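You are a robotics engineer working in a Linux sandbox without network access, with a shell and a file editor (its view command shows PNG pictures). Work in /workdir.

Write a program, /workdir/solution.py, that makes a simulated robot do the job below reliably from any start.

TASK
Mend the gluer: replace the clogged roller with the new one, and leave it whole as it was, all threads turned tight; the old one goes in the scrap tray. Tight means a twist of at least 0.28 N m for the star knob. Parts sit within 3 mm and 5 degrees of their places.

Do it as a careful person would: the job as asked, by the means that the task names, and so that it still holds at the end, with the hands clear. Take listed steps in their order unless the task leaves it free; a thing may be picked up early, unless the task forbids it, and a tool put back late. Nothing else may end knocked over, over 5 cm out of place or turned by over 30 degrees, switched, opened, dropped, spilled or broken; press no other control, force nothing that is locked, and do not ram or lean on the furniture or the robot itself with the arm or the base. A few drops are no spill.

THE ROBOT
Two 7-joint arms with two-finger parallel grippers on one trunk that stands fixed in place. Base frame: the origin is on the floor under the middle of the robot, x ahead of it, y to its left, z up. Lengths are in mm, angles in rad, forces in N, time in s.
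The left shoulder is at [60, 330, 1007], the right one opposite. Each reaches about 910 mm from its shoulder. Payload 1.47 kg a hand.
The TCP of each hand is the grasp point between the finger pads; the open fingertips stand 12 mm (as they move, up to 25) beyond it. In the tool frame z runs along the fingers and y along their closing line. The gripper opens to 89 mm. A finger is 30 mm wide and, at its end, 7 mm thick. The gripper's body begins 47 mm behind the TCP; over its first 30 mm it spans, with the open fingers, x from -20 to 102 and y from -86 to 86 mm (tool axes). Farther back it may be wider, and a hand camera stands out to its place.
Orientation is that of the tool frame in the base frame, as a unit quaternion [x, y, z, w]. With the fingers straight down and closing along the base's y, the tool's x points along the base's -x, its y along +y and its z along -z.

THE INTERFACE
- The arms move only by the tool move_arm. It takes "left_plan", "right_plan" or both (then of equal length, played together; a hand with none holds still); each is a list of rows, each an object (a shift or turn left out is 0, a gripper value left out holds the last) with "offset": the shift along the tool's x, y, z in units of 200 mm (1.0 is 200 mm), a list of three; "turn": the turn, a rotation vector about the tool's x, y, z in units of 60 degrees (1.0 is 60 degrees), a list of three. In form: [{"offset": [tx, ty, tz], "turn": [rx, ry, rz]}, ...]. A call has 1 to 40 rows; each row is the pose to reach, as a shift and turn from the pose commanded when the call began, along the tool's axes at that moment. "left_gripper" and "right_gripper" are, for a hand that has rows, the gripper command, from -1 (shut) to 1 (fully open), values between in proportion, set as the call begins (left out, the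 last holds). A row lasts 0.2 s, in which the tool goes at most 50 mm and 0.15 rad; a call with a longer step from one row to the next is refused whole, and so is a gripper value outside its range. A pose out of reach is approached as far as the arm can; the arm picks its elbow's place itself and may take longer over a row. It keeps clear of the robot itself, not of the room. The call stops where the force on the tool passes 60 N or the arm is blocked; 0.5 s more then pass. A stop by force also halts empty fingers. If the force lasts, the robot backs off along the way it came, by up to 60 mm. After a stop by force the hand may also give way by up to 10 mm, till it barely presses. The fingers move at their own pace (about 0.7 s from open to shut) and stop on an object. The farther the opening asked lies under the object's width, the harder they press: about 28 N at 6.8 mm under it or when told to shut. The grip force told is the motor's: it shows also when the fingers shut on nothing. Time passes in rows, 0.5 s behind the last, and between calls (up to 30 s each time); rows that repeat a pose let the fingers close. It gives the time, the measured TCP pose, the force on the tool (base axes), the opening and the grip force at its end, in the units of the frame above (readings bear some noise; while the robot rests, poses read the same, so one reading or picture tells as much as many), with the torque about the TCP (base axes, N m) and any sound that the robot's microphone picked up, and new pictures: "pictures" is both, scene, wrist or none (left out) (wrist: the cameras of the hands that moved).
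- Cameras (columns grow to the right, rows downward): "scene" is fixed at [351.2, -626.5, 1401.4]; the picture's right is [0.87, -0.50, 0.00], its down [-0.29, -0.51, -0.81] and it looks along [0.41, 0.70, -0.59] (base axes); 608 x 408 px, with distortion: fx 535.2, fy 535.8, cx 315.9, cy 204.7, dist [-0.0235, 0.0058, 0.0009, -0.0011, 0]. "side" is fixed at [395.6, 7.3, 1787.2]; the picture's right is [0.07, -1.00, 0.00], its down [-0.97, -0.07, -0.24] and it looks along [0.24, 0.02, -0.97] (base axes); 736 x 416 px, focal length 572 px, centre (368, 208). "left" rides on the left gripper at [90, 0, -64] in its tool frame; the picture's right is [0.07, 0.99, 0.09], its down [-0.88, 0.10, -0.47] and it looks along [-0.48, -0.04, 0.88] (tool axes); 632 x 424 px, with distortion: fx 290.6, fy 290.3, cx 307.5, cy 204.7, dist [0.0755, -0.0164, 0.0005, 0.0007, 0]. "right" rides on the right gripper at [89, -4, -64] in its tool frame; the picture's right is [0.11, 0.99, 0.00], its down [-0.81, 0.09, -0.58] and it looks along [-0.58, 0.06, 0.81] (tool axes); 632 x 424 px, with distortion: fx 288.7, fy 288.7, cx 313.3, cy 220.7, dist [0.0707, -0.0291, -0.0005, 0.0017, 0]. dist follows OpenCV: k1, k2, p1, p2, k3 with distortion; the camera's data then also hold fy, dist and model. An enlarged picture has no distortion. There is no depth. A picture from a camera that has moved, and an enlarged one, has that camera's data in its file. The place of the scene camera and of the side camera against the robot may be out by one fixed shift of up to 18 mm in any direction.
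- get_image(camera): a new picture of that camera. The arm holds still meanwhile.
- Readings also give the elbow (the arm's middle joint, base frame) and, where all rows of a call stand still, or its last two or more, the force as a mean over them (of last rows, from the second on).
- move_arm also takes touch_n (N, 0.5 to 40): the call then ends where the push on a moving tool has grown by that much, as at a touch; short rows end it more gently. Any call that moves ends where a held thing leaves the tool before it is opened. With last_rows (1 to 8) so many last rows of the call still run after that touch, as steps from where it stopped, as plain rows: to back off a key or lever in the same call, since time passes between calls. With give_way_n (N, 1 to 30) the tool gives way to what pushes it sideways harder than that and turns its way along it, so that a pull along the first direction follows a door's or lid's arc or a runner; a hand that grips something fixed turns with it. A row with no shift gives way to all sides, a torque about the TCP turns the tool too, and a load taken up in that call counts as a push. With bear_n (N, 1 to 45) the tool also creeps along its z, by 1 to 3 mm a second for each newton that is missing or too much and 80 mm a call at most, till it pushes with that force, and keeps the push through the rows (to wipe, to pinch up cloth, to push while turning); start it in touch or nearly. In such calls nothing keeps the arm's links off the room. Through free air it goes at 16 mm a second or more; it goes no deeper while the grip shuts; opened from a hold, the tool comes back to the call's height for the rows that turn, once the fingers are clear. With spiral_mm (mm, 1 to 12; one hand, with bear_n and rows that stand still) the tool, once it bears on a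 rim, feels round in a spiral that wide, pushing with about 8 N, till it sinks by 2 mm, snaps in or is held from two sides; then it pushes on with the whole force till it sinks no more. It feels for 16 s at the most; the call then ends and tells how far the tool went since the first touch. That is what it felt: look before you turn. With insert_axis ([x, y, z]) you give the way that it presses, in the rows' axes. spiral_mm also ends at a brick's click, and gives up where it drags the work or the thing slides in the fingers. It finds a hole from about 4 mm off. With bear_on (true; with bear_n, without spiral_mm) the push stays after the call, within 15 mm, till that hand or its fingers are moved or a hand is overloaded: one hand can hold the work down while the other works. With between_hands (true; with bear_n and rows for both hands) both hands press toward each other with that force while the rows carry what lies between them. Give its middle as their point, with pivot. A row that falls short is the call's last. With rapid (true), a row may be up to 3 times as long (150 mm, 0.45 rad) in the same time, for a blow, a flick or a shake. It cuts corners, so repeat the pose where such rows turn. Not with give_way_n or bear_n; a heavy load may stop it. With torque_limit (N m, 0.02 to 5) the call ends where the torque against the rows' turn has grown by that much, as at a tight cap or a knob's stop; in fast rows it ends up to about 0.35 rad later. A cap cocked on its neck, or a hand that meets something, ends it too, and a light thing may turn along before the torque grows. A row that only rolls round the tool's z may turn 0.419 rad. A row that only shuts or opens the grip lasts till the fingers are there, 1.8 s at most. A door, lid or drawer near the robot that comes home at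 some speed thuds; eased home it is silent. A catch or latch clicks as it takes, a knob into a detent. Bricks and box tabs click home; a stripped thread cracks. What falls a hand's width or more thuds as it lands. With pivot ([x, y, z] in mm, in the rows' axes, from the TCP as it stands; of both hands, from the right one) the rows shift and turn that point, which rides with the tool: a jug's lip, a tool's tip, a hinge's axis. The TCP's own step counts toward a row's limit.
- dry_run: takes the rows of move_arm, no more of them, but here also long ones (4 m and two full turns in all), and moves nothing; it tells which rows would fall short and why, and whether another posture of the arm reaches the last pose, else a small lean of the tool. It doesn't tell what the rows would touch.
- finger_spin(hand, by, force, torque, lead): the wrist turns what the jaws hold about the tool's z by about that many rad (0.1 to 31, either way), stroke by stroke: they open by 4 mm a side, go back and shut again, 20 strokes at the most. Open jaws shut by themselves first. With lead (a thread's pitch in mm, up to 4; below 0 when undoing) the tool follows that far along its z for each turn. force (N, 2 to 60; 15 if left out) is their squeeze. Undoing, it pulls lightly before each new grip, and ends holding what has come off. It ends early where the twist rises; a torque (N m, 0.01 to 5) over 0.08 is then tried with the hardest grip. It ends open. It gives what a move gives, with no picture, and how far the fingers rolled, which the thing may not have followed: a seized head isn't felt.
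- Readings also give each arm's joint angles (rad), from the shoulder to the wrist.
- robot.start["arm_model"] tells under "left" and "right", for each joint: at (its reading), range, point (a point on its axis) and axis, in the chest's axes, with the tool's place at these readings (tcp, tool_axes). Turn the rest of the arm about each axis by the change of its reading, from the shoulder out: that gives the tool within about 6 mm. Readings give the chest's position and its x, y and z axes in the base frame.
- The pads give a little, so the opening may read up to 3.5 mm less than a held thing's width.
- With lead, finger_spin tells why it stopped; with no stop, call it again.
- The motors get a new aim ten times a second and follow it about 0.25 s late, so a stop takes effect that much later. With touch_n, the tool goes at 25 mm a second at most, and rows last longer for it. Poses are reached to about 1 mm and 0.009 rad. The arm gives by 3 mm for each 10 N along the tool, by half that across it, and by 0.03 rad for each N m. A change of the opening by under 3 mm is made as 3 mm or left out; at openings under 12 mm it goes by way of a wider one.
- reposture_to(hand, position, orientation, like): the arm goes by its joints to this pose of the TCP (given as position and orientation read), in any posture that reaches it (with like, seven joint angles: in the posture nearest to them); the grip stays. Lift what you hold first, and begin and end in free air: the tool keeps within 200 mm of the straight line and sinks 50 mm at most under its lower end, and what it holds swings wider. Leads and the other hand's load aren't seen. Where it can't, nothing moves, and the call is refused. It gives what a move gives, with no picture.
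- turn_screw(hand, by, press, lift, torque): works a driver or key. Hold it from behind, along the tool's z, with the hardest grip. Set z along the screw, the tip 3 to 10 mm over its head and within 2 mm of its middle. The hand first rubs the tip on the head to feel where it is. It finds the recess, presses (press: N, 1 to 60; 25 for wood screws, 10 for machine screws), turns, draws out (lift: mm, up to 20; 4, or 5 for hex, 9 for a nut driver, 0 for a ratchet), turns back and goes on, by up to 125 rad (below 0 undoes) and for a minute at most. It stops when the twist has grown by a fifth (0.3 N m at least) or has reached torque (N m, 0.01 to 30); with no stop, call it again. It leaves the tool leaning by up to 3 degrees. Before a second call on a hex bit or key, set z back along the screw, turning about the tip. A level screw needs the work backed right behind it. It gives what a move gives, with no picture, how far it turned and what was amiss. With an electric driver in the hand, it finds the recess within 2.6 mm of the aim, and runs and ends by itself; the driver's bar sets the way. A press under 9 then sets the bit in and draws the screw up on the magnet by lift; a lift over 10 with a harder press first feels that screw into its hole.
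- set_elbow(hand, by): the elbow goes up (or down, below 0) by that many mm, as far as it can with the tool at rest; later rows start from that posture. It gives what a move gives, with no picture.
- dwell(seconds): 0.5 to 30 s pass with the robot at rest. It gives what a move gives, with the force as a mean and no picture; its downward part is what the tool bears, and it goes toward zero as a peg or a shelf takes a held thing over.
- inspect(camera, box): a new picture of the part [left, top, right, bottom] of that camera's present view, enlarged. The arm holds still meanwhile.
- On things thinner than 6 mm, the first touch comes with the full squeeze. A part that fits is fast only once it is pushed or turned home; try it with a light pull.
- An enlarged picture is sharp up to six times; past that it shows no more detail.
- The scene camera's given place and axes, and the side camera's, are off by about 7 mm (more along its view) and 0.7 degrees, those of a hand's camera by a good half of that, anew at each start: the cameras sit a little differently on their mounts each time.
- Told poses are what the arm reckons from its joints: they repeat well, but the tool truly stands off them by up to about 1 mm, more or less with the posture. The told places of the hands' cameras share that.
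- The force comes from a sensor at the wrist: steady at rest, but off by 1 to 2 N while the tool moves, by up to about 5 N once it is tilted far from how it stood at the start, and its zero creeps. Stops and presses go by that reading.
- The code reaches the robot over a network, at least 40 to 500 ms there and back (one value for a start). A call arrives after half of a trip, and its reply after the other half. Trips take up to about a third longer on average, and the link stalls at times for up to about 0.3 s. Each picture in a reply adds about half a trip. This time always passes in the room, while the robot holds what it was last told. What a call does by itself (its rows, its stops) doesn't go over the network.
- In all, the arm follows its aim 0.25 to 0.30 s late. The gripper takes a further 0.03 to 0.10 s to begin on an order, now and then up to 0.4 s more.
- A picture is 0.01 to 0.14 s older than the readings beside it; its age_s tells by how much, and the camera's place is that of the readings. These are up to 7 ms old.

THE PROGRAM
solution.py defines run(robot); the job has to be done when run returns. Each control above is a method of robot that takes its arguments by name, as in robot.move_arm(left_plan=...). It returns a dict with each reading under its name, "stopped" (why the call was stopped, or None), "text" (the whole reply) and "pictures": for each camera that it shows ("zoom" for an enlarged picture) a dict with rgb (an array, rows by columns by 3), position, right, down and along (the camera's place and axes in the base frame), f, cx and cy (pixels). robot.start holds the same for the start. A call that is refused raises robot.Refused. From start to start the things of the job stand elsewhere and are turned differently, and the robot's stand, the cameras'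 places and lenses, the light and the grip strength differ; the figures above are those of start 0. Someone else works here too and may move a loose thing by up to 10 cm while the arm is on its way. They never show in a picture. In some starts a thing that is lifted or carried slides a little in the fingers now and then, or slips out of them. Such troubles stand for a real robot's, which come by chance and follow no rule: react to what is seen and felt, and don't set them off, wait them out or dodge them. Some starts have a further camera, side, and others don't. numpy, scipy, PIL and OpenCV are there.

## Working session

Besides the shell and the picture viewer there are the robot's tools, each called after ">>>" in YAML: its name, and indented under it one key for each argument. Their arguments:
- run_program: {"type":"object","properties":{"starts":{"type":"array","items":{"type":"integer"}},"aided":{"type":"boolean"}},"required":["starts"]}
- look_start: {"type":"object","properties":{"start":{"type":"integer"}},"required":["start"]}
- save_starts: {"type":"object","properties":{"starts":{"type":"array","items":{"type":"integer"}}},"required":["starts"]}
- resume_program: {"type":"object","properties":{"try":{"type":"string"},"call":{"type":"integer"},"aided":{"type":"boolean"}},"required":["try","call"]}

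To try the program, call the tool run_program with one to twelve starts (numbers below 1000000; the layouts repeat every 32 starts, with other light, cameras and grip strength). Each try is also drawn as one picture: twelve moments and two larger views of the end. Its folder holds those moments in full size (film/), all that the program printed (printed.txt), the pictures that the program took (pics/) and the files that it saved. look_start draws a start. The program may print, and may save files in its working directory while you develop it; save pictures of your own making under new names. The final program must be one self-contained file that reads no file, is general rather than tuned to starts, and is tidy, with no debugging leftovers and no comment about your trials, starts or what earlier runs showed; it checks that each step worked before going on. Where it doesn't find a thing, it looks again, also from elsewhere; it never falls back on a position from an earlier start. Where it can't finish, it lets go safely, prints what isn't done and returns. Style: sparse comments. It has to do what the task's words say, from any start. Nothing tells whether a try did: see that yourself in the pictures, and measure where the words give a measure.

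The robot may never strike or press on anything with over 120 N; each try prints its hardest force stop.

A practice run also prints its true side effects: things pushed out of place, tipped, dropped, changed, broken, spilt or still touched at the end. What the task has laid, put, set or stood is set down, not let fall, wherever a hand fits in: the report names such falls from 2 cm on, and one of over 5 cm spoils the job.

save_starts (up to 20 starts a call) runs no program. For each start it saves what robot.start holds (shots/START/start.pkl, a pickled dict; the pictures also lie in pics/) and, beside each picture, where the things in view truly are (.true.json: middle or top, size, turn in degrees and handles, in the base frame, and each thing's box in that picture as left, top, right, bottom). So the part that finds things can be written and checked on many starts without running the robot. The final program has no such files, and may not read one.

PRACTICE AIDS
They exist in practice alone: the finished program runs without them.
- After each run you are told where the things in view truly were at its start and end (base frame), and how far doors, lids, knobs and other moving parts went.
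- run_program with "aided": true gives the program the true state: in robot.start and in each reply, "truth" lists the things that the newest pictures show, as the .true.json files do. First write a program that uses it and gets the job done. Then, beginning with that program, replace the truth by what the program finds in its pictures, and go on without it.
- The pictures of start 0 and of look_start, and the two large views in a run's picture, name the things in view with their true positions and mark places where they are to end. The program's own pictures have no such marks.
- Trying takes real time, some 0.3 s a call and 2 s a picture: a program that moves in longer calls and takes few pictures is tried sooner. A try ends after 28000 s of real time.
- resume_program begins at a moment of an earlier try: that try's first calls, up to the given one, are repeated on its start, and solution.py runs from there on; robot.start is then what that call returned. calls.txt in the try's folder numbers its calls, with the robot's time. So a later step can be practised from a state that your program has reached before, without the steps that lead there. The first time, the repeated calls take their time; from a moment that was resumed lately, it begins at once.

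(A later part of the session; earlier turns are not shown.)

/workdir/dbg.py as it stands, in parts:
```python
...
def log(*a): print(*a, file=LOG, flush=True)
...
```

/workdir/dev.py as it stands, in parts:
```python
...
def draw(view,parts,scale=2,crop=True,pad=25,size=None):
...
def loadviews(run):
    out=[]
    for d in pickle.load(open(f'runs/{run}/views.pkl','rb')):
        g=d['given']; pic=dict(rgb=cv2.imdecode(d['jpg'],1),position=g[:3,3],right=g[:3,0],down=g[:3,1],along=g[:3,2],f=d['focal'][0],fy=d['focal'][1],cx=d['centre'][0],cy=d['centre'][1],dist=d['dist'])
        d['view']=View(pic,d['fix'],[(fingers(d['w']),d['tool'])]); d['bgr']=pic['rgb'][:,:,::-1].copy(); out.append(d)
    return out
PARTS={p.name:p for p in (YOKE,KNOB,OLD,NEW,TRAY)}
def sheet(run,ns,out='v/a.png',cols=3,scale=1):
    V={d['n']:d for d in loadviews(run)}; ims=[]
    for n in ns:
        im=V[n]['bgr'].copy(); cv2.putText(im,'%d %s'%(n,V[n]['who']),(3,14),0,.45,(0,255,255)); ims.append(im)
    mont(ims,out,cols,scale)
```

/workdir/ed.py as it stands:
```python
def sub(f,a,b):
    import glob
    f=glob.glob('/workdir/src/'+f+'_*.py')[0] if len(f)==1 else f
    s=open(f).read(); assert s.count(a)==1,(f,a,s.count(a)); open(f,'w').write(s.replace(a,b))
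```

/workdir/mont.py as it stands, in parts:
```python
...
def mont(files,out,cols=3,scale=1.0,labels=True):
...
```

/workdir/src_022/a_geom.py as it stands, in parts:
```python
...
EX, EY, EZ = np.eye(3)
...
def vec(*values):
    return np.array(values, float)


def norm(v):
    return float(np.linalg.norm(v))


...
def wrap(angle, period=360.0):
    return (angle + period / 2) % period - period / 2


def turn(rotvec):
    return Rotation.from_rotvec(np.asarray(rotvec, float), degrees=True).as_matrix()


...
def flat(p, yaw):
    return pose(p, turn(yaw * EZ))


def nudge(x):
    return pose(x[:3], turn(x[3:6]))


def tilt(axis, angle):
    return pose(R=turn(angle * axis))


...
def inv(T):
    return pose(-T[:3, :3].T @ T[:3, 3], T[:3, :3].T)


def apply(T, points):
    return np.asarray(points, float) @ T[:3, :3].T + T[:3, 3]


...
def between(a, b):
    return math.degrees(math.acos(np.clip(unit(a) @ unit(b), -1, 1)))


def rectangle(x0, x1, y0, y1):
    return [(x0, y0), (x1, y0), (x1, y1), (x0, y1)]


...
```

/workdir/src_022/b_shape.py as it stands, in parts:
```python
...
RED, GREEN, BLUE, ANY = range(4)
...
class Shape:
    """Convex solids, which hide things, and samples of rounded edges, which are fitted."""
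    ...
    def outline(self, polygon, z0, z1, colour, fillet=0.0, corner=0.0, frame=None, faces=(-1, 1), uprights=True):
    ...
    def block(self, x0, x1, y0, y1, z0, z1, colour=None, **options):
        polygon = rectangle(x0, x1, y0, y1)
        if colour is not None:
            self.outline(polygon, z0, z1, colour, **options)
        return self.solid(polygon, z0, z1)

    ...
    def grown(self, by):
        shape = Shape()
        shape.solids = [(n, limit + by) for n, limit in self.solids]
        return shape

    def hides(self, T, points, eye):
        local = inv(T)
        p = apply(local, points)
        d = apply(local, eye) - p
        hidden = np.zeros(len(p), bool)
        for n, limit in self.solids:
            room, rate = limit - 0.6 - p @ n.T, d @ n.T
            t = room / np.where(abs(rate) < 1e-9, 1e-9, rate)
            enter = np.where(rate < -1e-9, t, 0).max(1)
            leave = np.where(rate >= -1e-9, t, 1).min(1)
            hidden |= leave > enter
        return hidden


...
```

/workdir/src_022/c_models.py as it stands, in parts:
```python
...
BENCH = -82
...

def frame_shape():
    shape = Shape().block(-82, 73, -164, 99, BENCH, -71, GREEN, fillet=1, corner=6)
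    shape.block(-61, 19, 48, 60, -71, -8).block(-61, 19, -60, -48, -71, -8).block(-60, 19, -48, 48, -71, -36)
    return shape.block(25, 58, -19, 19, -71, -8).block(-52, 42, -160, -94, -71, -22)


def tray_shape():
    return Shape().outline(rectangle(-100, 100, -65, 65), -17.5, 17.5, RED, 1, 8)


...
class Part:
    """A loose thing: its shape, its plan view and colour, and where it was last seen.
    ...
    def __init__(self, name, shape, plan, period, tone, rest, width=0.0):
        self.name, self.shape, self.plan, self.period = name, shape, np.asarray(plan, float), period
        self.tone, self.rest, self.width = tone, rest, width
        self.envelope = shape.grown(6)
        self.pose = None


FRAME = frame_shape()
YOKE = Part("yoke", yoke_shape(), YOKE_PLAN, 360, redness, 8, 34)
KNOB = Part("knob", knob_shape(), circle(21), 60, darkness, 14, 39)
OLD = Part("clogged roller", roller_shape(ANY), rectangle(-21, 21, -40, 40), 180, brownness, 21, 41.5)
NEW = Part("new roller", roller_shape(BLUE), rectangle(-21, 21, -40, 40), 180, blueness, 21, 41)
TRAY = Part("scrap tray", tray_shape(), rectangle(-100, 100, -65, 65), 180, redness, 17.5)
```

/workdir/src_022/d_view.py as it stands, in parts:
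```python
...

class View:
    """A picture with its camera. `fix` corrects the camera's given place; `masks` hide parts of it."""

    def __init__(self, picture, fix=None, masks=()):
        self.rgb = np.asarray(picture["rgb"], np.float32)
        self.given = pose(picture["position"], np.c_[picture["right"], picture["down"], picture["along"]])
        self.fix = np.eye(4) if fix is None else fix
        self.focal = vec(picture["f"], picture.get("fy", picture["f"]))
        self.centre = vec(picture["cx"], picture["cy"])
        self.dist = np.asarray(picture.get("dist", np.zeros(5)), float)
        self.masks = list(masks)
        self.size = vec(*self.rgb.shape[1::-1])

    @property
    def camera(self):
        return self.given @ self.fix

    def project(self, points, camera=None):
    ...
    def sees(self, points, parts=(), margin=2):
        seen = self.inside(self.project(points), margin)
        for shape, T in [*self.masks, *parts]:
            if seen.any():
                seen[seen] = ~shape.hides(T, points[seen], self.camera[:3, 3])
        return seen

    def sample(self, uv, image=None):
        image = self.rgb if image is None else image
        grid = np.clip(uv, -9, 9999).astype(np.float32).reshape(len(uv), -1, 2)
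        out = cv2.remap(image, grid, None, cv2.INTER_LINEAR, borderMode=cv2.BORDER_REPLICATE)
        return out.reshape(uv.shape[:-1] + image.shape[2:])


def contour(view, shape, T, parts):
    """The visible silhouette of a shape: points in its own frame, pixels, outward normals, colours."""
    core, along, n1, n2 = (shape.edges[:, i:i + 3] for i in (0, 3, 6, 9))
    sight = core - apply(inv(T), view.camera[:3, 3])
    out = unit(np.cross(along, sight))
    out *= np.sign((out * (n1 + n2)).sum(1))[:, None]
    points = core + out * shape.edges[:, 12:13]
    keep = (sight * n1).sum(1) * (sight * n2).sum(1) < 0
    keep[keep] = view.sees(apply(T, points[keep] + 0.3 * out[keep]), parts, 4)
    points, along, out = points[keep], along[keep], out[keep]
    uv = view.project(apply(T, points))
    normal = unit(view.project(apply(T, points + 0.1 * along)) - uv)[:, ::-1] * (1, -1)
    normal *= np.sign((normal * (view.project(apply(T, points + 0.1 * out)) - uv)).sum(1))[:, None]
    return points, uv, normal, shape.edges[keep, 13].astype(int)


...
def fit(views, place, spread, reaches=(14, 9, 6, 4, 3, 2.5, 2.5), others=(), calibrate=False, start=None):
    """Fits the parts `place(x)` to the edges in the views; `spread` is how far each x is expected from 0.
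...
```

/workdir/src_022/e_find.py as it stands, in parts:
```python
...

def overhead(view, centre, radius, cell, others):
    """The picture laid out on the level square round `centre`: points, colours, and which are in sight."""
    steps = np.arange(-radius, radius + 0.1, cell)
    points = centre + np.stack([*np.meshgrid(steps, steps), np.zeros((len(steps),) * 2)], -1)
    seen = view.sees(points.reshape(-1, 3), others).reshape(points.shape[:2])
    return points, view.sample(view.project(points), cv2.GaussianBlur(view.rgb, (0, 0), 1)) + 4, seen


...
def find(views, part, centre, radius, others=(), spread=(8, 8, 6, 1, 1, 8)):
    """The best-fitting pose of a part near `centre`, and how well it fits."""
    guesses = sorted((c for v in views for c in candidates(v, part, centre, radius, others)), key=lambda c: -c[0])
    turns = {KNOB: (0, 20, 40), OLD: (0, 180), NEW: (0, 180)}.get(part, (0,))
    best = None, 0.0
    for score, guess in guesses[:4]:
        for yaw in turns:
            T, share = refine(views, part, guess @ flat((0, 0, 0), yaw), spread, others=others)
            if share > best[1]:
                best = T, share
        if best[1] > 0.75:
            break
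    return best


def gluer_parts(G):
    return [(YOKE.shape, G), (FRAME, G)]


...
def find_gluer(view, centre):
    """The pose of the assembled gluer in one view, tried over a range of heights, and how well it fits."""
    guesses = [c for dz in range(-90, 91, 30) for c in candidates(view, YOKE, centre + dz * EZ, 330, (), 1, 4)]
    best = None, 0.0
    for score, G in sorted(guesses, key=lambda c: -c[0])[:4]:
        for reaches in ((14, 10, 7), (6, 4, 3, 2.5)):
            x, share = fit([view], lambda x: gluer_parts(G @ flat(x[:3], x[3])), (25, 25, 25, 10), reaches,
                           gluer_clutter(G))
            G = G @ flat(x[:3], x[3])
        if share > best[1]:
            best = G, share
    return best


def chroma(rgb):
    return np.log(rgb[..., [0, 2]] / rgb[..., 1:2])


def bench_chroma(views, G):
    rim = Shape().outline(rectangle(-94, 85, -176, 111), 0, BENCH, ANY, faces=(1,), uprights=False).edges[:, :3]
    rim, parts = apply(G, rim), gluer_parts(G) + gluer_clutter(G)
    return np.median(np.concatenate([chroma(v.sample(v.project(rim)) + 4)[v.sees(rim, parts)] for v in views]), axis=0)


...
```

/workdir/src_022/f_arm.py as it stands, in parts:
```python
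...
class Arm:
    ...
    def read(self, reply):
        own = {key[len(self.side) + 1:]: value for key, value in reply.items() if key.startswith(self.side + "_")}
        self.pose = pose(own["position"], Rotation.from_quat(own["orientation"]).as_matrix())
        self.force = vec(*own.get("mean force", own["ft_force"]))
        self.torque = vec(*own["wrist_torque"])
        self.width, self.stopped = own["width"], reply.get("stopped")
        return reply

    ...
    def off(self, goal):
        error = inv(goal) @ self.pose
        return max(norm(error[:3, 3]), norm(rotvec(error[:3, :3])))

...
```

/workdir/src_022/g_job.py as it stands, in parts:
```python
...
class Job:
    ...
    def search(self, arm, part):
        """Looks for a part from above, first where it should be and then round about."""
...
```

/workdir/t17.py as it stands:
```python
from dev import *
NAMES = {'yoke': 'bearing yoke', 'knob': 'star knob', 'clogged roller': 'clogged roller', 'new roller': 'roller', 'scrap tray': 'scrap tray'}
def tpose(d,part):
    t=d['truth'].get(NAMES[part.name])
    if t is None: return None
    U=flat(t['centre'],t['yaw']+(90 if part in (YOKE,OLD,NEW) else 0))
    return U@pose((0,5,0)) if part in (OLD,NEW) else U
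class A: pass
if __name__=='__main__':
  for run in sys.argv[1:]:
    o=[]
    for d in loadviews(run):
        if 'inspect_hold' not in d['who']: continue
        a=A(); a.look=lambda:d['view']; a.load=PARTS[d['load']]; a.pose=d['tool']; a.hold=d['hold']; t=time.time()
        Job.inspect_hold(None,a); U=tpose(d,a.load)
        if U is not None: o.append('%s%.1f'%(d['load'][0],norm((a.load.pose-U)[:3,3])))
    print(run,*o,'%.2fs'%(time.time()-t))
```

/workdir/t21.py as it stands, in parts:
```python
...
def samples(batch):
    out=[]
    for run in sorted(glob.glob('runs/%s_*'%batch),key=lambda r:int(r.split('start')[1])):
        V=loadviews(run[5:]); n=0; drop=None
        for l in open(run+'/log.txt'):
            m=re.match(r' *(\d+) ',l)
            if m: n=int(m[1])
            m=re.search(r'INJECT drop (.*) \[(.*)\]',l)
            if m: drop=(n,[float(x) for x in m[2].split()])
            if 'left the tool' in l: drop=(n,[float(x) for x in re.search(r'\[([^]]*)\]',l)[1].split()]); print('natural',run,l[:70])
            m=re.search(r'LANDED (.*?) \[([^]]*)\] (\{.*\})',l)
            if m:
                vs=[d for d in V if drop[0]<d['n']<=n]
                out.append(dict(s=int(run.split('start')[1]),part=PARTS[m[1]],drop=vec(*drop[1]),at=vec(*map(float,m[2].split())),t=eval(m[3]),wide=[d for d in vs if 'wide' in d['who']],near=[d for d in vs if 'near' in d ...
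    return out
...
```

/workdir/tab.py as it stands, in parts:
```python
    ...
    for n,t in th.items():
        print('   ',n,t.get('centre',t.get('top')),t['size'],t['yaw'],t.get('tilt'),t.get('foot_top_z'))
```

View /workdir/v/a.png

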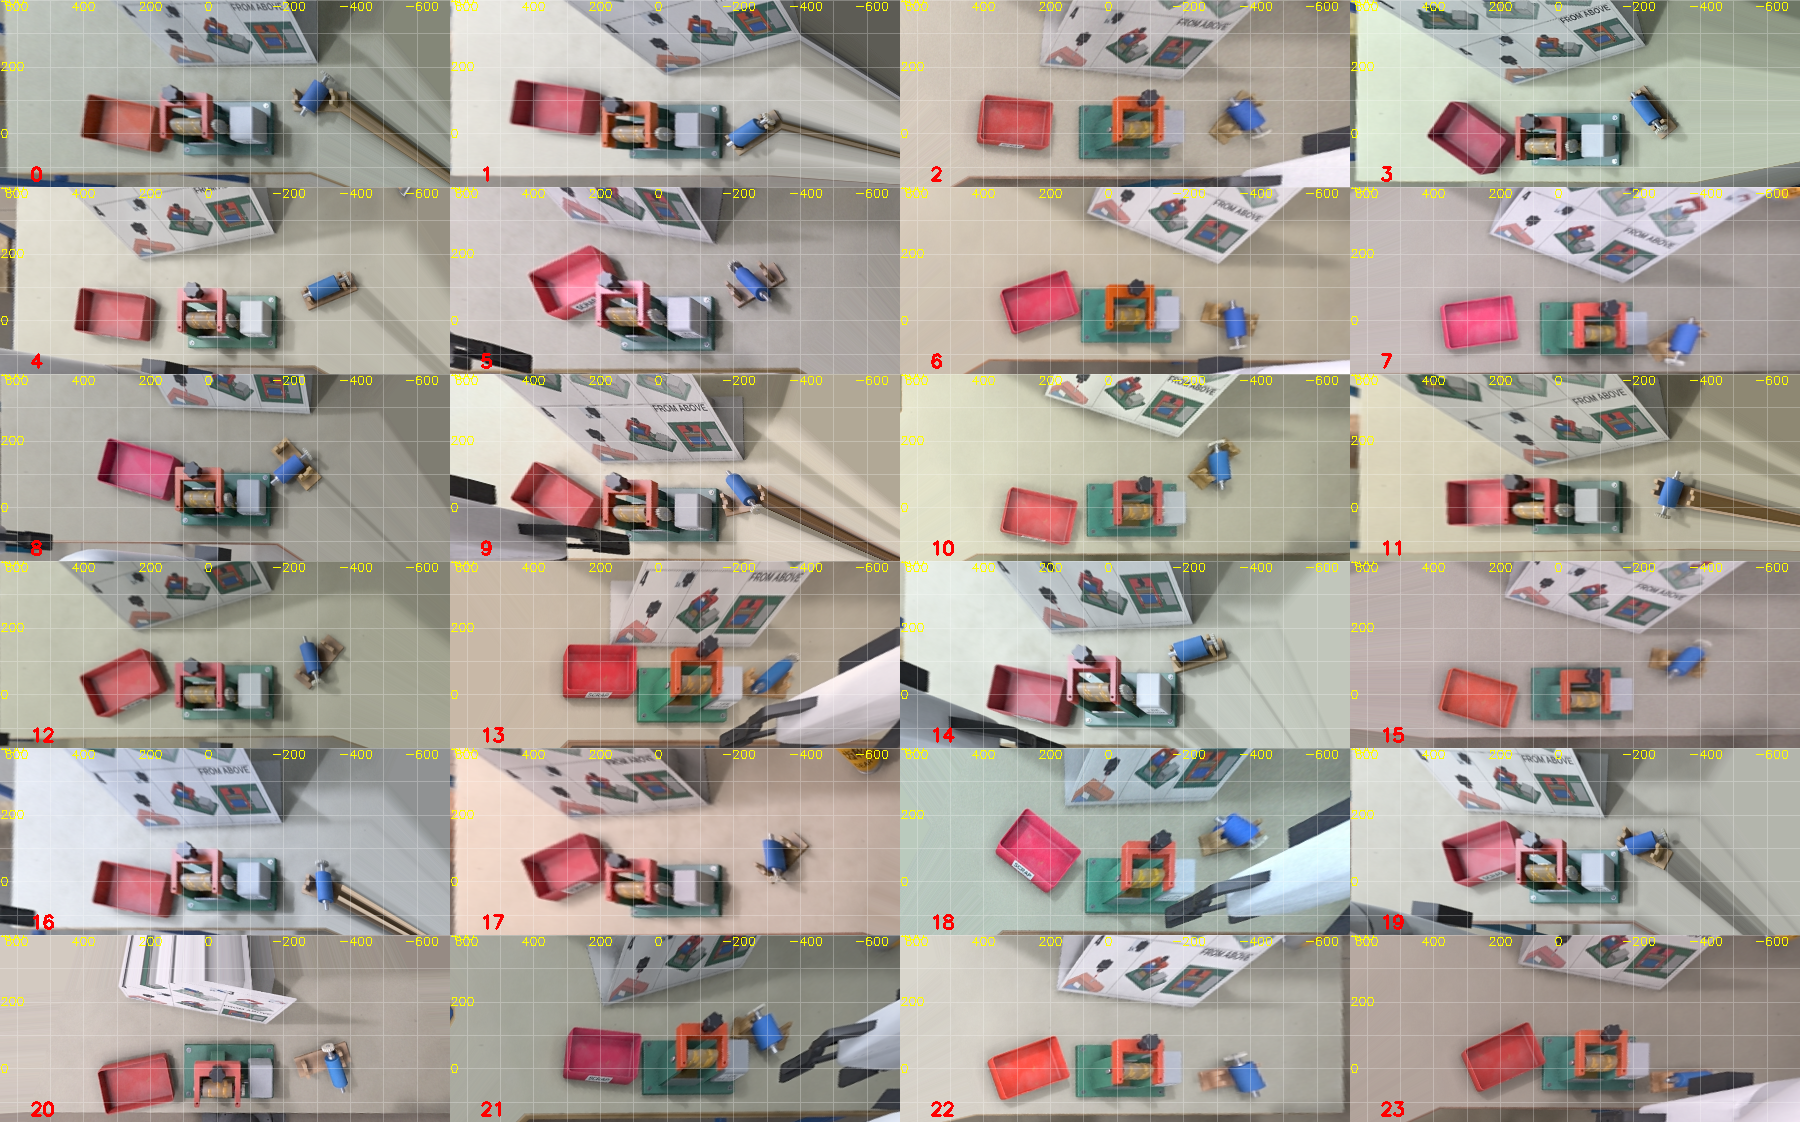

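```bash
cd /workdir && python3 - <<'E'
from ed import sub
sub('b','''    def hides(self, T, points, eye):
        local = inv(T)
        p = apply(local, points)
        d = apply(local, eye) - p
        hidden = np.zeros(len(p), bool)
        for n, limit in self.solids:
            room, rate = limit - 0.6 - p @ n.T, d @ n.T
            t = room / np.where(abs(rate) < 1e-9, 1e-9, rate)
            enter = np.where(rate < -1e-9, t, 0).max(1)
            leave = np.where(rate >= -1e-9, t, 1).min(1)
            hidden |= leave > enter
        return hidden
''','''    def filling(self, gap=6):
        steps = np.arange(-17, 18) * gap
        points = np.stack(np.meshgrid(steps, steps, steps), -1).reshape(-1, 3)
        return points[np.any([(points @ n.T <= limit).all(1) for n, limit in self.solids], axis=0)]

    def exit(self, T, points, way, margin):
        """The share of the way from each point after which the shape, grown by the margin, is left for good."""
        p, d = apply(inv(T), points), way @ T[:3, :3]
        last = np.zeros(p.shape[:-1])
        for n, limit in self.solids:
            room, rate = limit + margin - p @ n.T, d @ n.T
            t = room / np.where(abs(rate) < 1e-9, 1e-9, rate)
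            enter = np.where(rate < -1e-9, t, 0).max(-1)
            leave = np.where(rate >= -1e-9, t, 1).min(-1)
            last = np.maximum(last, leave * (leave > enter))
        return last

    def hides(self, T, points, eye):
        return self.exit(T, points, eye - points, -0.6) > 0
''')
sub('c','''    return shape.block(25, 58, -19, 19, -71, -8).block(-52, 42, -160, -94, -71, -22)
''','''    shape.block(25, 58, -19, 19, -71, -8).block(38, 46, -4, 4, -8, 18)
    shape.block(-50, -44, 52, 58, -8, 4).block(-50, -44, -58, -52, -8, 4)
    return shape.block(-52, 42, -160, -94, -71, -22)
''')
sub('c','''    return Shape().outline(rectangle(-100, 100, -65, 65), -17.5, 17.5, RED, 1, 8)
''','''    shape = Shape().outline(rectangle(-100, 100, -65, 65), -17.5, 17.5, RED, 1, 8)
    shape.block(-95, 95, 61, 64, -17, 17).block(-95, 95, -64, -61, -17, 17)
    shape.block(96, 99, -60, 60, -17, 17).block(-99, -96, -60, 60, -17, 17)
    return shape.block(-97, 97, -62, 62, -17, -14)
''')
sub('c','''        self.envelope = shape.grown(6)
''','''        self.envelope, self.body = shape.grown(6), shape.filling()
''')
sub('c','''TRAY = Part("scrap tray", tray_shape(), rectangle(-100, 100, -65, 65), 180, redness, 17.5)
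''','''TRAY = Part("scrap tray", tray_shape(), rectangle(-100, 100, -65, 65), 180, redness, 17.5)
PARTS, ROLLERS = (YOKE, KNOB, OLD, NEW, TRAY), (OLD, NEW)


def neighbours(part, gluer):
    """The shapes and poses of all other things whose places are known."""
    return [(FRAME, gluer)] + [(p.shape, p.pose) for p in PARTS if p is not part and p.pose is not None]
''')
sub('d','''    """A picture with its camera. `fix` corrects the camera's given place; `masks` hide parts of it."""

    def __init__(self, picture, fix=None, masks=()):
''','''    """A picture with its camera.

    `fix` corrects the camera's given place, `masks` hide parts of the picture, `ground` is the bench's chroma.
    """

    def __init__(self, picture, fix=None, masks=(), ground=None):
''')
sub('d','''        self.masks = list(masks)
''','''        self.masks, self.ground, self.tones = list(masks), ground, {}
''')
sub('d','''class View:''','''def chroma(rgb):
    return np.log(rgb[..., [0, 2]] / rgb[..., 1:2])


class View:''')
sub('d','''        return out.reshape(uv.shape[:-1] + image.shape[2:])
''','''        return out.reshape(uv.shape[:-1] + image.shape[2:])

    def tone(self, part, points):
        """How far the picture has the part's colour at these points, from 0 to 1."""
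        if part not in self.tones:
            rgb = cv2.GaussianBlur(self.rgb, (0, 0), 1) + 4
            light = np.median(rgb[rgb[..., 1] >= np.median(rgb[..., 1])], axis=0)
            if self.ground is not None:
                light[[0, 2]] = light[1] * np.exp(self.ground)
            self.tones[part] = np.clip(part.tone(*np.moveaxis(rgb / light, -1, 0)), 0, 1).astype(np.float32)
        return self.sample(self.project(points), self.tones[part])
''')
sub('d','''    return points, uv, normal, shape.edges[keep, 13].astype(int)
''','''    colours = shape.edges[keep, 13].astype(int)
    for other, U in parts:
        if other is TRAY.shape and shape is YOKE.shape:
            colours[other.hides(U, apply(T, points + sight[keep]), view.camera[:3, 3])] = ANY
    return points, uv, normal, colours
''')
s=open('src/e_find.py').read()
a=s.index('def overhead('); b=s.index('def gluer_parts')
s=s[:a]+'''def plan_view(views, part, centre, radius, cell):
    """Lays the views out on a level square: its points, the part's tone there and the run of the edges."""
    steps = np.arange(-radius, radius + 0.1, cell)
    points = centre + np.stack([*np.meshgrid(steps, steps), np.zeros((len(steps),) * 2)], -1)
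    layers, count = 0.0, 0.3
    for view in views:
        seen = view.sees(points.reshape(-1, 3)).reshape(points.shape[:2])
        dy, dx = np.gradient(np.log(cv2.GaussianBlur(view.sample(view.project(points)), (0, 0), 1) + 20), axis=(0, 1))
        run = ((dx + 1j * dy) ** 2).sum(2)
        run /= abs(run) + 0.003
        layers, count = layers + seen * np.array([view.tone(part, points), run.real, run.imag]), count + seen
    return points, (layers / count).astype(np.float32)


def stencils(plan, yaw, cell):
    """What the layers of a plan view look like where a part lies."""
    size = np.linalg.norm(plan, axis=1).max()
    half = int(1.3 * size / cell) + 2
    inside = np.zeros((2 * half + 1,) * 2, np.uint8)
    corners = plan @ turn(yaw * EZ)[:2, :2].T / cell + half
    cv2.fillPoly(inside, [np.round(corners * 16).astype(np.int32)], 1, shift=4)
    gap = cv2.distanceTransform(1 - inside, cv2.DIST_L2, 3) * cell
    ring = (gap > 2) & (gap < 0.3 * size + 2)
    dy, dx = np.gradient(cv2.GaussianBlur(inside.astype(float), (0, 0), 1))
    run = (dx + 1j * dy) ** 2
    run /= abs(run).sum()
    return np.float32([inside / inside.sum() - ring / ring.sum(), run.real, run.imag])


def candidates(views, part, centre, radius, heights, count, cell=3):
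    """The likeliest level poses of a part near `centre`, at these heights over it."""
    size, yaws = np.linalg.norm(part.plan, axis=1).max(), range(0, 1 if part is KNOB else part.period, 10)
    patterns, found = [stencils(part.plan, yaw, cell) for yaw in yaws], []
    for height in heights:
        points, layers = plan_view(views, part, centre + height * EZ, radius + 1.3 * size, cell)
        near = np.linalg.norm((points - centre)[..., :2], axis=2) <= radius
        for yaw, pattern in zip(yaws, patterns):
            score = sum(cv2.filter2D(layer, -1, stencil) for layer, stencil in zip(layers, pattern)) * near
            peaks = (score > 0.25) & (score == cv2.dilate(score, np.ones((7, 7))))
            found += [(s, yaw, point) for s, point in zip(score[peaks], points[peaks])]
    best = []
    for _, yaw, point in sorted(found, key=lambda c: -c[0])[:500]:
        if all(norm((point - p) * (1, 1, 0.5)) > 0.3 * size + 8 or abs(wrap(yaw - y, part.period)) > 25 for p, y in best):
            best.append((point, yaw))
    return [flat(point, yaw) for point, yaw in best[:count]]


LEVEL, LOOSE = vec(8, 8, 6, 1, 1, 8), vec(8, 8, 8, 12, 12, 10)


def refine(views, part, guess, others=(), spread=LEVEL):
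    """The pose near a guess that fits best, and its merit: the share of its outline found, less if the colour is off."""
    x, share = fit(views, lambda x: [(part.shape, guess @ nudge(x))], spread, (12, 8, 5, 4, 3, 2.5), others)
    T = guess @ nudge(x)
    body = apply(T, part.body[::len(part.body) // 60])
    tones = np.concatenate([view.tone(part, body)[view.sees(body, others)] for view in views])
    return T, share * min(1, 0.3 + 2 * tones.sum() / max(len(tones), 0.4 * len(body)))


def attitudes(part):
    """The ways in which a part may lie where its plan view fits."""
    if part is KNOB:
        return ([tilt(EX, over) @ flat(-7 * EZ, yaw) for over in (0, 180) for yaw in (0, 30)]
                + [tilt(EZ, yaw) @ tilt(EX, 70) for yaw in range(0, 360, 45)])
    return [tilt(EZ, yaw) for yaw in ((0, 180) if part in ROLLERS else (0,))]


def find(views, part, guesses, others):
    """Fits a part from each guess, then from shaken copies of the best fits; gives the best pose and its merit."""
    spread, chance = LEVEL if part is TRAY else LOOSE, np.random.default_rng(0)
    results, starts = [], [T @ A for T in guesses for A in attitudes(part)]
    for shakes in range(8):
        results = sorted(results + [refine(views, part, T, others, spread) for T in starts], key=lambda r: -r[1])
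        if not results or results[0][1] < 0.25 or results[0][1] > 0.8 and shakes:
            break
        starts = [T @ nudge(chance.normal(size=6) * spread) for T, _ in results[:4] for _ in range(3)]
        starts += [results[0][0] @ A for A in attitudes(part)]
    return results[0] if results else (None, 0.0)


'''+s[b:]
open('src/e_find.py','w').write(s)
sub('e','''    guesses = [c for dz in range(-90, 91, 30) for c in candidates(view, YOKE, centre + dz * EZ, 330, (), 1, 4)]
    best = None, 0.0
    for score, G in sorted(guesses, key=lambda c: -c[0])[:4]:
''','''    best = None, 0.0
    for G in candidates([view], YOKE, centre, 330, range(-90, 91, 30), 6, 4):
''')
sub('e','''def chroma(rgb):
    return np.log(rgb[..., [0, 2]] / rgb[..., 1:2])


''','')
sub('dev.py','PARTS={p.name:p for p in (YOKE,KNOB,OLD,NEW,TRAY)}','BYNAME={p.name:p for p in (YOKE,KNOB,OLD,NEW,TRAY)}')
sub('dev.py','''out.append(d)
    return out''','''out.append(d)
    for side in ('left','right'):
        cal=[d for d in out if d['side']==side and 'calibrate' in d['who']]; own=[d for d in out if d['side']==side and 'find_gluer' not in d['who']]
        if cal:
            for d in cal: d['view'].fix=own[-1]['fix']
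            c=bench_chroma([d['view'] for d in cal],own[-1]['G'])
            for d in own: d['view'].ground=c
    return out''')
sub('t17.py','PARTS[','BYNAME[')
sub('t21.py','PARTS[','BYNAME[')
sub('t21.py',"near=[d for d in vs if 'near' in d['who']]","near=[d for d in [d for d in V if d['n']>n][:4] if 'near' in d['who']]")
E
cat > t22.py <<'E'
from t21 import *
from multiprocessing import Pool
cv2.setNumThreads(1)
def centre(part,T): return apply(T,(0,-5,0)) if part in ROLLERS else T[:3,3]
def test(i):
    x=X[i]; part=x['part']; G=x['wide'][0]['G']; o=[]; ims=[]
    for p in PARTS:
        p.pose=None
        for d in x['wide']:
            t=d['truth'].get(NAMES[p.name])
            if t and (t['tilt']<3 or p in ROLLERS and t['foot_top_z'][1]-t['foot_top_z'][0]<53): p.pose=tpose(d,p)
    others=neighbours(part,G); c=vec(*x['t']['centre'])
    for kind in ('wide','near'):
        vs=[d['view'] for d in x[kind]]; t=time.time()
        if not vs: continue
        if kind=='wide': g=candidates(vs,part,apply(G,np.r_[x['drop'][:2],BENCH]),260,range(10,111,20),4 if part is KNOB else 6)
        else: g=candidates(vs,part,c+(8,-8,8),40,(-24,-12,0,12),2 if part is KNOB else 4)
        t1=time.time()-t; T,m=find(vs,part,g,others)
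        if T is None: o.append(kind+' none'); continue
        k=[j for j,U in enumerate(g) if norm(U[:3,3]-c)<30]
        o.append('%s seed%s m%.2f err %.1f tilt %.0f t%.0f+%.0f'%(kind,k[:1],m,norm(centre(part,T)-c),between(T[:3,2],EZ) if part not in ROLLERS else 90-between(T[:3,1],EZ),t1,time.time()-t-t1))
        v=min(vs,key=lambda v:norm(v.project(T[:3,3])-(316,170))); im=draw(v,[(part.shape,T)],3,size=260); cv2.putText(im,'%d %.2f'%(x['s'],m),(3,16),0,.6,(0,255,255),2); ims=[im]
    print(x['s'],part.name,x['t']['tilt'],'|',' | '.join(o),flush=True)
    return ims
X=[x for x in samples('023') if x['at'][2]>-100 and x['part'].name[0] in sys.argv[1]]; X.sort(key=lambda x:x['part'].name)
with Pool(2) as P: ims=sum(P.map(test,range(len(X)),1),[])
mont(ims,'v/a.png',7,1)
E
export OMP_NUM_THREADS=1 OPENBLAS_NUM_THREADS=1; time python3 t22.py ckny
```

```text
natural runs/023_start28 156  370.5 r rise<pick<yoke_off                   [42.1  0.6 64.1] r11
0 clogged roller 46 | wide seed[2] m0.83 err 0.9 tilt -25 t1+2 | near seed[0] m0.81 err 0.5 tilt -25 t0+3
1 clogged roller 101 | wide seed[0] m0.80 err 1.9 tilt 19 t1+2 | near seed[0] m0.76 err 0.4 tilt 19 t0+10
20 clogged roller 15 | wide seed[0] m0.86 err 0.6 tilt 0 t1+2 | near seed[0] m0.80 err 0.5 tilt -0 t0+2
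18 clogged roller 49 | wide seed[0] m0.80 err 1.4 tilt -34 t1+7 | near seed[0] m0.31 err 13.4 tilt -15 t0+8
21 clogged roller 45 | wide seed[0] m0.49 err 209.4 tilt -2 t1+6 | near seed[0] m0.24 err 7.9 tilt 5 t0+1
22 clogged roller 15 | wide seed[0] m0.86 err 0.9 tilt -0 t1+2 | near seed[0] m0.81 err 1.2 tilt -0 t0+2
27 clogged roller 16 | wide seed[0] m0.89 err 2.5 tilt -10 t1+2 | near seed[0] m0.81 err 0.6 tilt -9 t0+2
28 clogged roller 30 | wide seed[0] m0.86 err 1.6 tilt -11 t1+2 | near seed[0] m0.82 err 1.1 tilt -11 t0+2
18 knob 180 | wide seed[0] m0.88 err 3.4 tilt 179 t1+3 | near seed[0] m0.88 err 0.8 tilt 179 t0+1
0 knob 180 | wide seed[0] m0.91 err 4.0 tilt 180 t1+3 | near seed[0] m0.85 err 12.6 tilt 0 t0+2
19 knob 0 | wide seed[0] m0.87 err 1.1 tilt 1 t1+3 | near seed[0] m0.84 err 0.2 tilt 1 t0+3
21 knob 180 | wide seed[0] m0.79 err 4.1 tilt 178 t1+11 | near seed[0] m0.88 err 12.7 tilt 1 t0+2
23 knob 180 | wide seed[] m0.69 err 124.9 tilt 25 t1+6 | near seed[0] m0.77 err 12.8 tilt 1 t0+11
24 knob 68 | wide seed[3] m0.87 err 283.3 tilt 8 t1+2 | near seed[0] m0.71 err 0.3 tilt 68 t0+12
26 knob 180 | wide seed[0] m0.94 err 5.0 tilt 180 t1+3 | near seed[0] m0.86 err 0.8 tilt 179 t0+2
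28 knob 180 | wide seed[0] m0.91 err 1.6 tilt 180 t1+4 | near seed[0] m0.94 err 12.1 tilt 1 t0+1
0 new roller 132 | wide seed[0] m0.22 err 11.9 tilt -0 t1+1 | near seed[0] m0.21 err 13.3 tilt 0 t0+1
27 knob 0 | wide seed[0] m0.80 err 1.5 tilt 1 t1+7 | near seed[0] m0.88 err 0.6 tilt 0 t0+3
18 new roller 19 | wide seed[0] m0.89 err 1.4 tilt 0 t1+2 | near seed[0] m0.88 err 0.5 tilt 0 t0+2
21 new roller 18 | wide seed[0] m0.82 err 2.6 tilt 1 t1+2 | near seed[0] m0.80 err 1.4 tilt -0 t0+2
27 new roller 156 | wide seed[0] m0.80 err 2.9 tilt -0 t1+2 | near seed[0] m0.94 err 1.7 tilt -1 t0+0
0 yoke 18 | wide seed[0] m0.96 err 0.9 tilt 18 t2+2 | near seed[0] m0.91 err 1.0 tilt 18 t1+2
1 yoke 21 | wide seed[1] m0.98 err 0.7 tilt 21 t2+2 | near seed[0] m0.98 err 0.6 tilt 21 t1+2
18 yoke 6 | wide seed[0] m0.95 err 2.4 tilt 6 t2+1 | near seed[0] m0.96 err 0.7 tilt 6 t1+2
20 yoke 0 | wide seed[0] m0.93 err 1.6 tilt 0 t3+2 | near seed[0] m0.93 err 0.8 tilt 0 t1+2
21 yoke 0 | wide seed[0] m0.95 err 0.8 tilt 0 t2+2 | near seed[0] m0.95 err 1.0 tilt 0 t1+2
23 yoke 14 | wide seed[0] m0.90 err 0.7 tilt 13 t3+2 | near seed[0] m0.96 err 0.8 tilt 14 t1+2
22 yoke 5 | wide seed[0] m0.80 err 1.4 tilt 6 t3+9 | near seed[0] m0.88 err 1.0 tilt 6 t1+2
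26 yoke 0 | wide seed[0] m0.89 err 0.7 tilt 0 t2+2 | near seed[0] m0.98 err 1.0 tilt 0 t1+2
27 yoke 0 | wide seed[0] m0.98 err 2.3 tilt 1 t2+2 | near seed[0] m0.90 err 0.7 tilt 0 t1+2
28 yoke 0 | wide seed[0] m0.95 err 0.8 tilt 0 t2+2 | near seed[0] m0.98 err 0.5 tilt 0 t1+2
real	2m4.990s
user	3m58.922s
sys	0m1.501s
```

```bash
cd /workdir && python3 - <<'E'
from ed import sub
sub('c','''    return shape.block(-52, 42, -160, -94, -71, -22)
''','''    return shape.block(-52, 42, -160, -94, -71, -22).block(-140, 500, -800, 800, BENCH - 99, BENCH)
''')
sub('c','''def frame_shape():
''','''def frame_shape():
    """Base plate, side plates, glue pan, post, stud, pins, motor and the bench itself."""
''')
sub('e','''    """The pose near a guess that fits best, and its merit: the share of its outline found, less if the colour is off."""
''','''    """The best-fitting pose near a guess, and its merit.

    That is the share of the outline that was found, less if the colour is off or the part sticks in something.
    """
''')
sub('e','''    return T, share * min(1, 0.3 + 2 * tones.sum() / max(len(tones), 0.4 * len(body)))
''','''    buried = sum((shape.exit(U, body, 0 * EZ, -3) > 0).mean() for shape, U in others)
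    return T, share * min(1, 0.3 + 2 * tones.sum() / max(len(tones), 0.4 * len(body))) - buried
''')
sub('e','''    return [tilt(EZ, yaw) for yaw in ((0, 180) if part in ROLLERS else (0,))]
''','''    if part in ROLLERS:
        return [tilt(EZ, yaw) @ tilt(EX, slope) for yaw in (0, 180) for slope in (0, -30, 30)]
    return [np.eye(4)]
''')
sub('t22.py',"; ims=[im]","; ims+=[im]*int(norm(centre(part,T)-c)>6)")
sub('t22.py',"mont(ims,","ims and mont(ims,")
sub('t22.py',"    print(x['s'],part.name,","    if ims or min(float(re.search(r' m(\\S+)',l)[1]) for l in o)<.78: print(x['s'],part.name,")
E
export OMP_NUM_THREADS=1 OPENBLAS_NUM_THREADS=1; time python3 t22.py ckn
```

```text
natural runs/023_start28 156  370.5 r rise<pick<yoke_off                   [42.1  0.6 64.1] r11
1 clogged roller 101 | wide seed[0] m0.81 err 1.9 tilt 19 t1+4 | near seed[0] m0.77 err 0.4 tilt 19 t0+12
21 clogged roller 45 | wide seed[0] m0.56 err 217.0 tilt -28 t1+8 | near seed[0] m0.74 err 1.0 tilt 32 t0+12
23 knob 180 | wide seed[] m0.78 err 119.8 tilt 24 t1+6 | near seed[0] m0.68 err 0.6 tilt 180 t0+10
24 knob 68 | wide seed[3] m0.86 err 280.5 tilt 8 t1+2 | near seed[0] m0.71 err 0.3 tilt 68 t0+11
0 new roller 132 | wide seed[0] m0.80 err 1.0 tilt -40 t1+8 | near seed[0] m0.71 err 1.3 tilt -40 t0+9
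real	1m55.675s
user	3m41.867s
sys	0m1.058s
```

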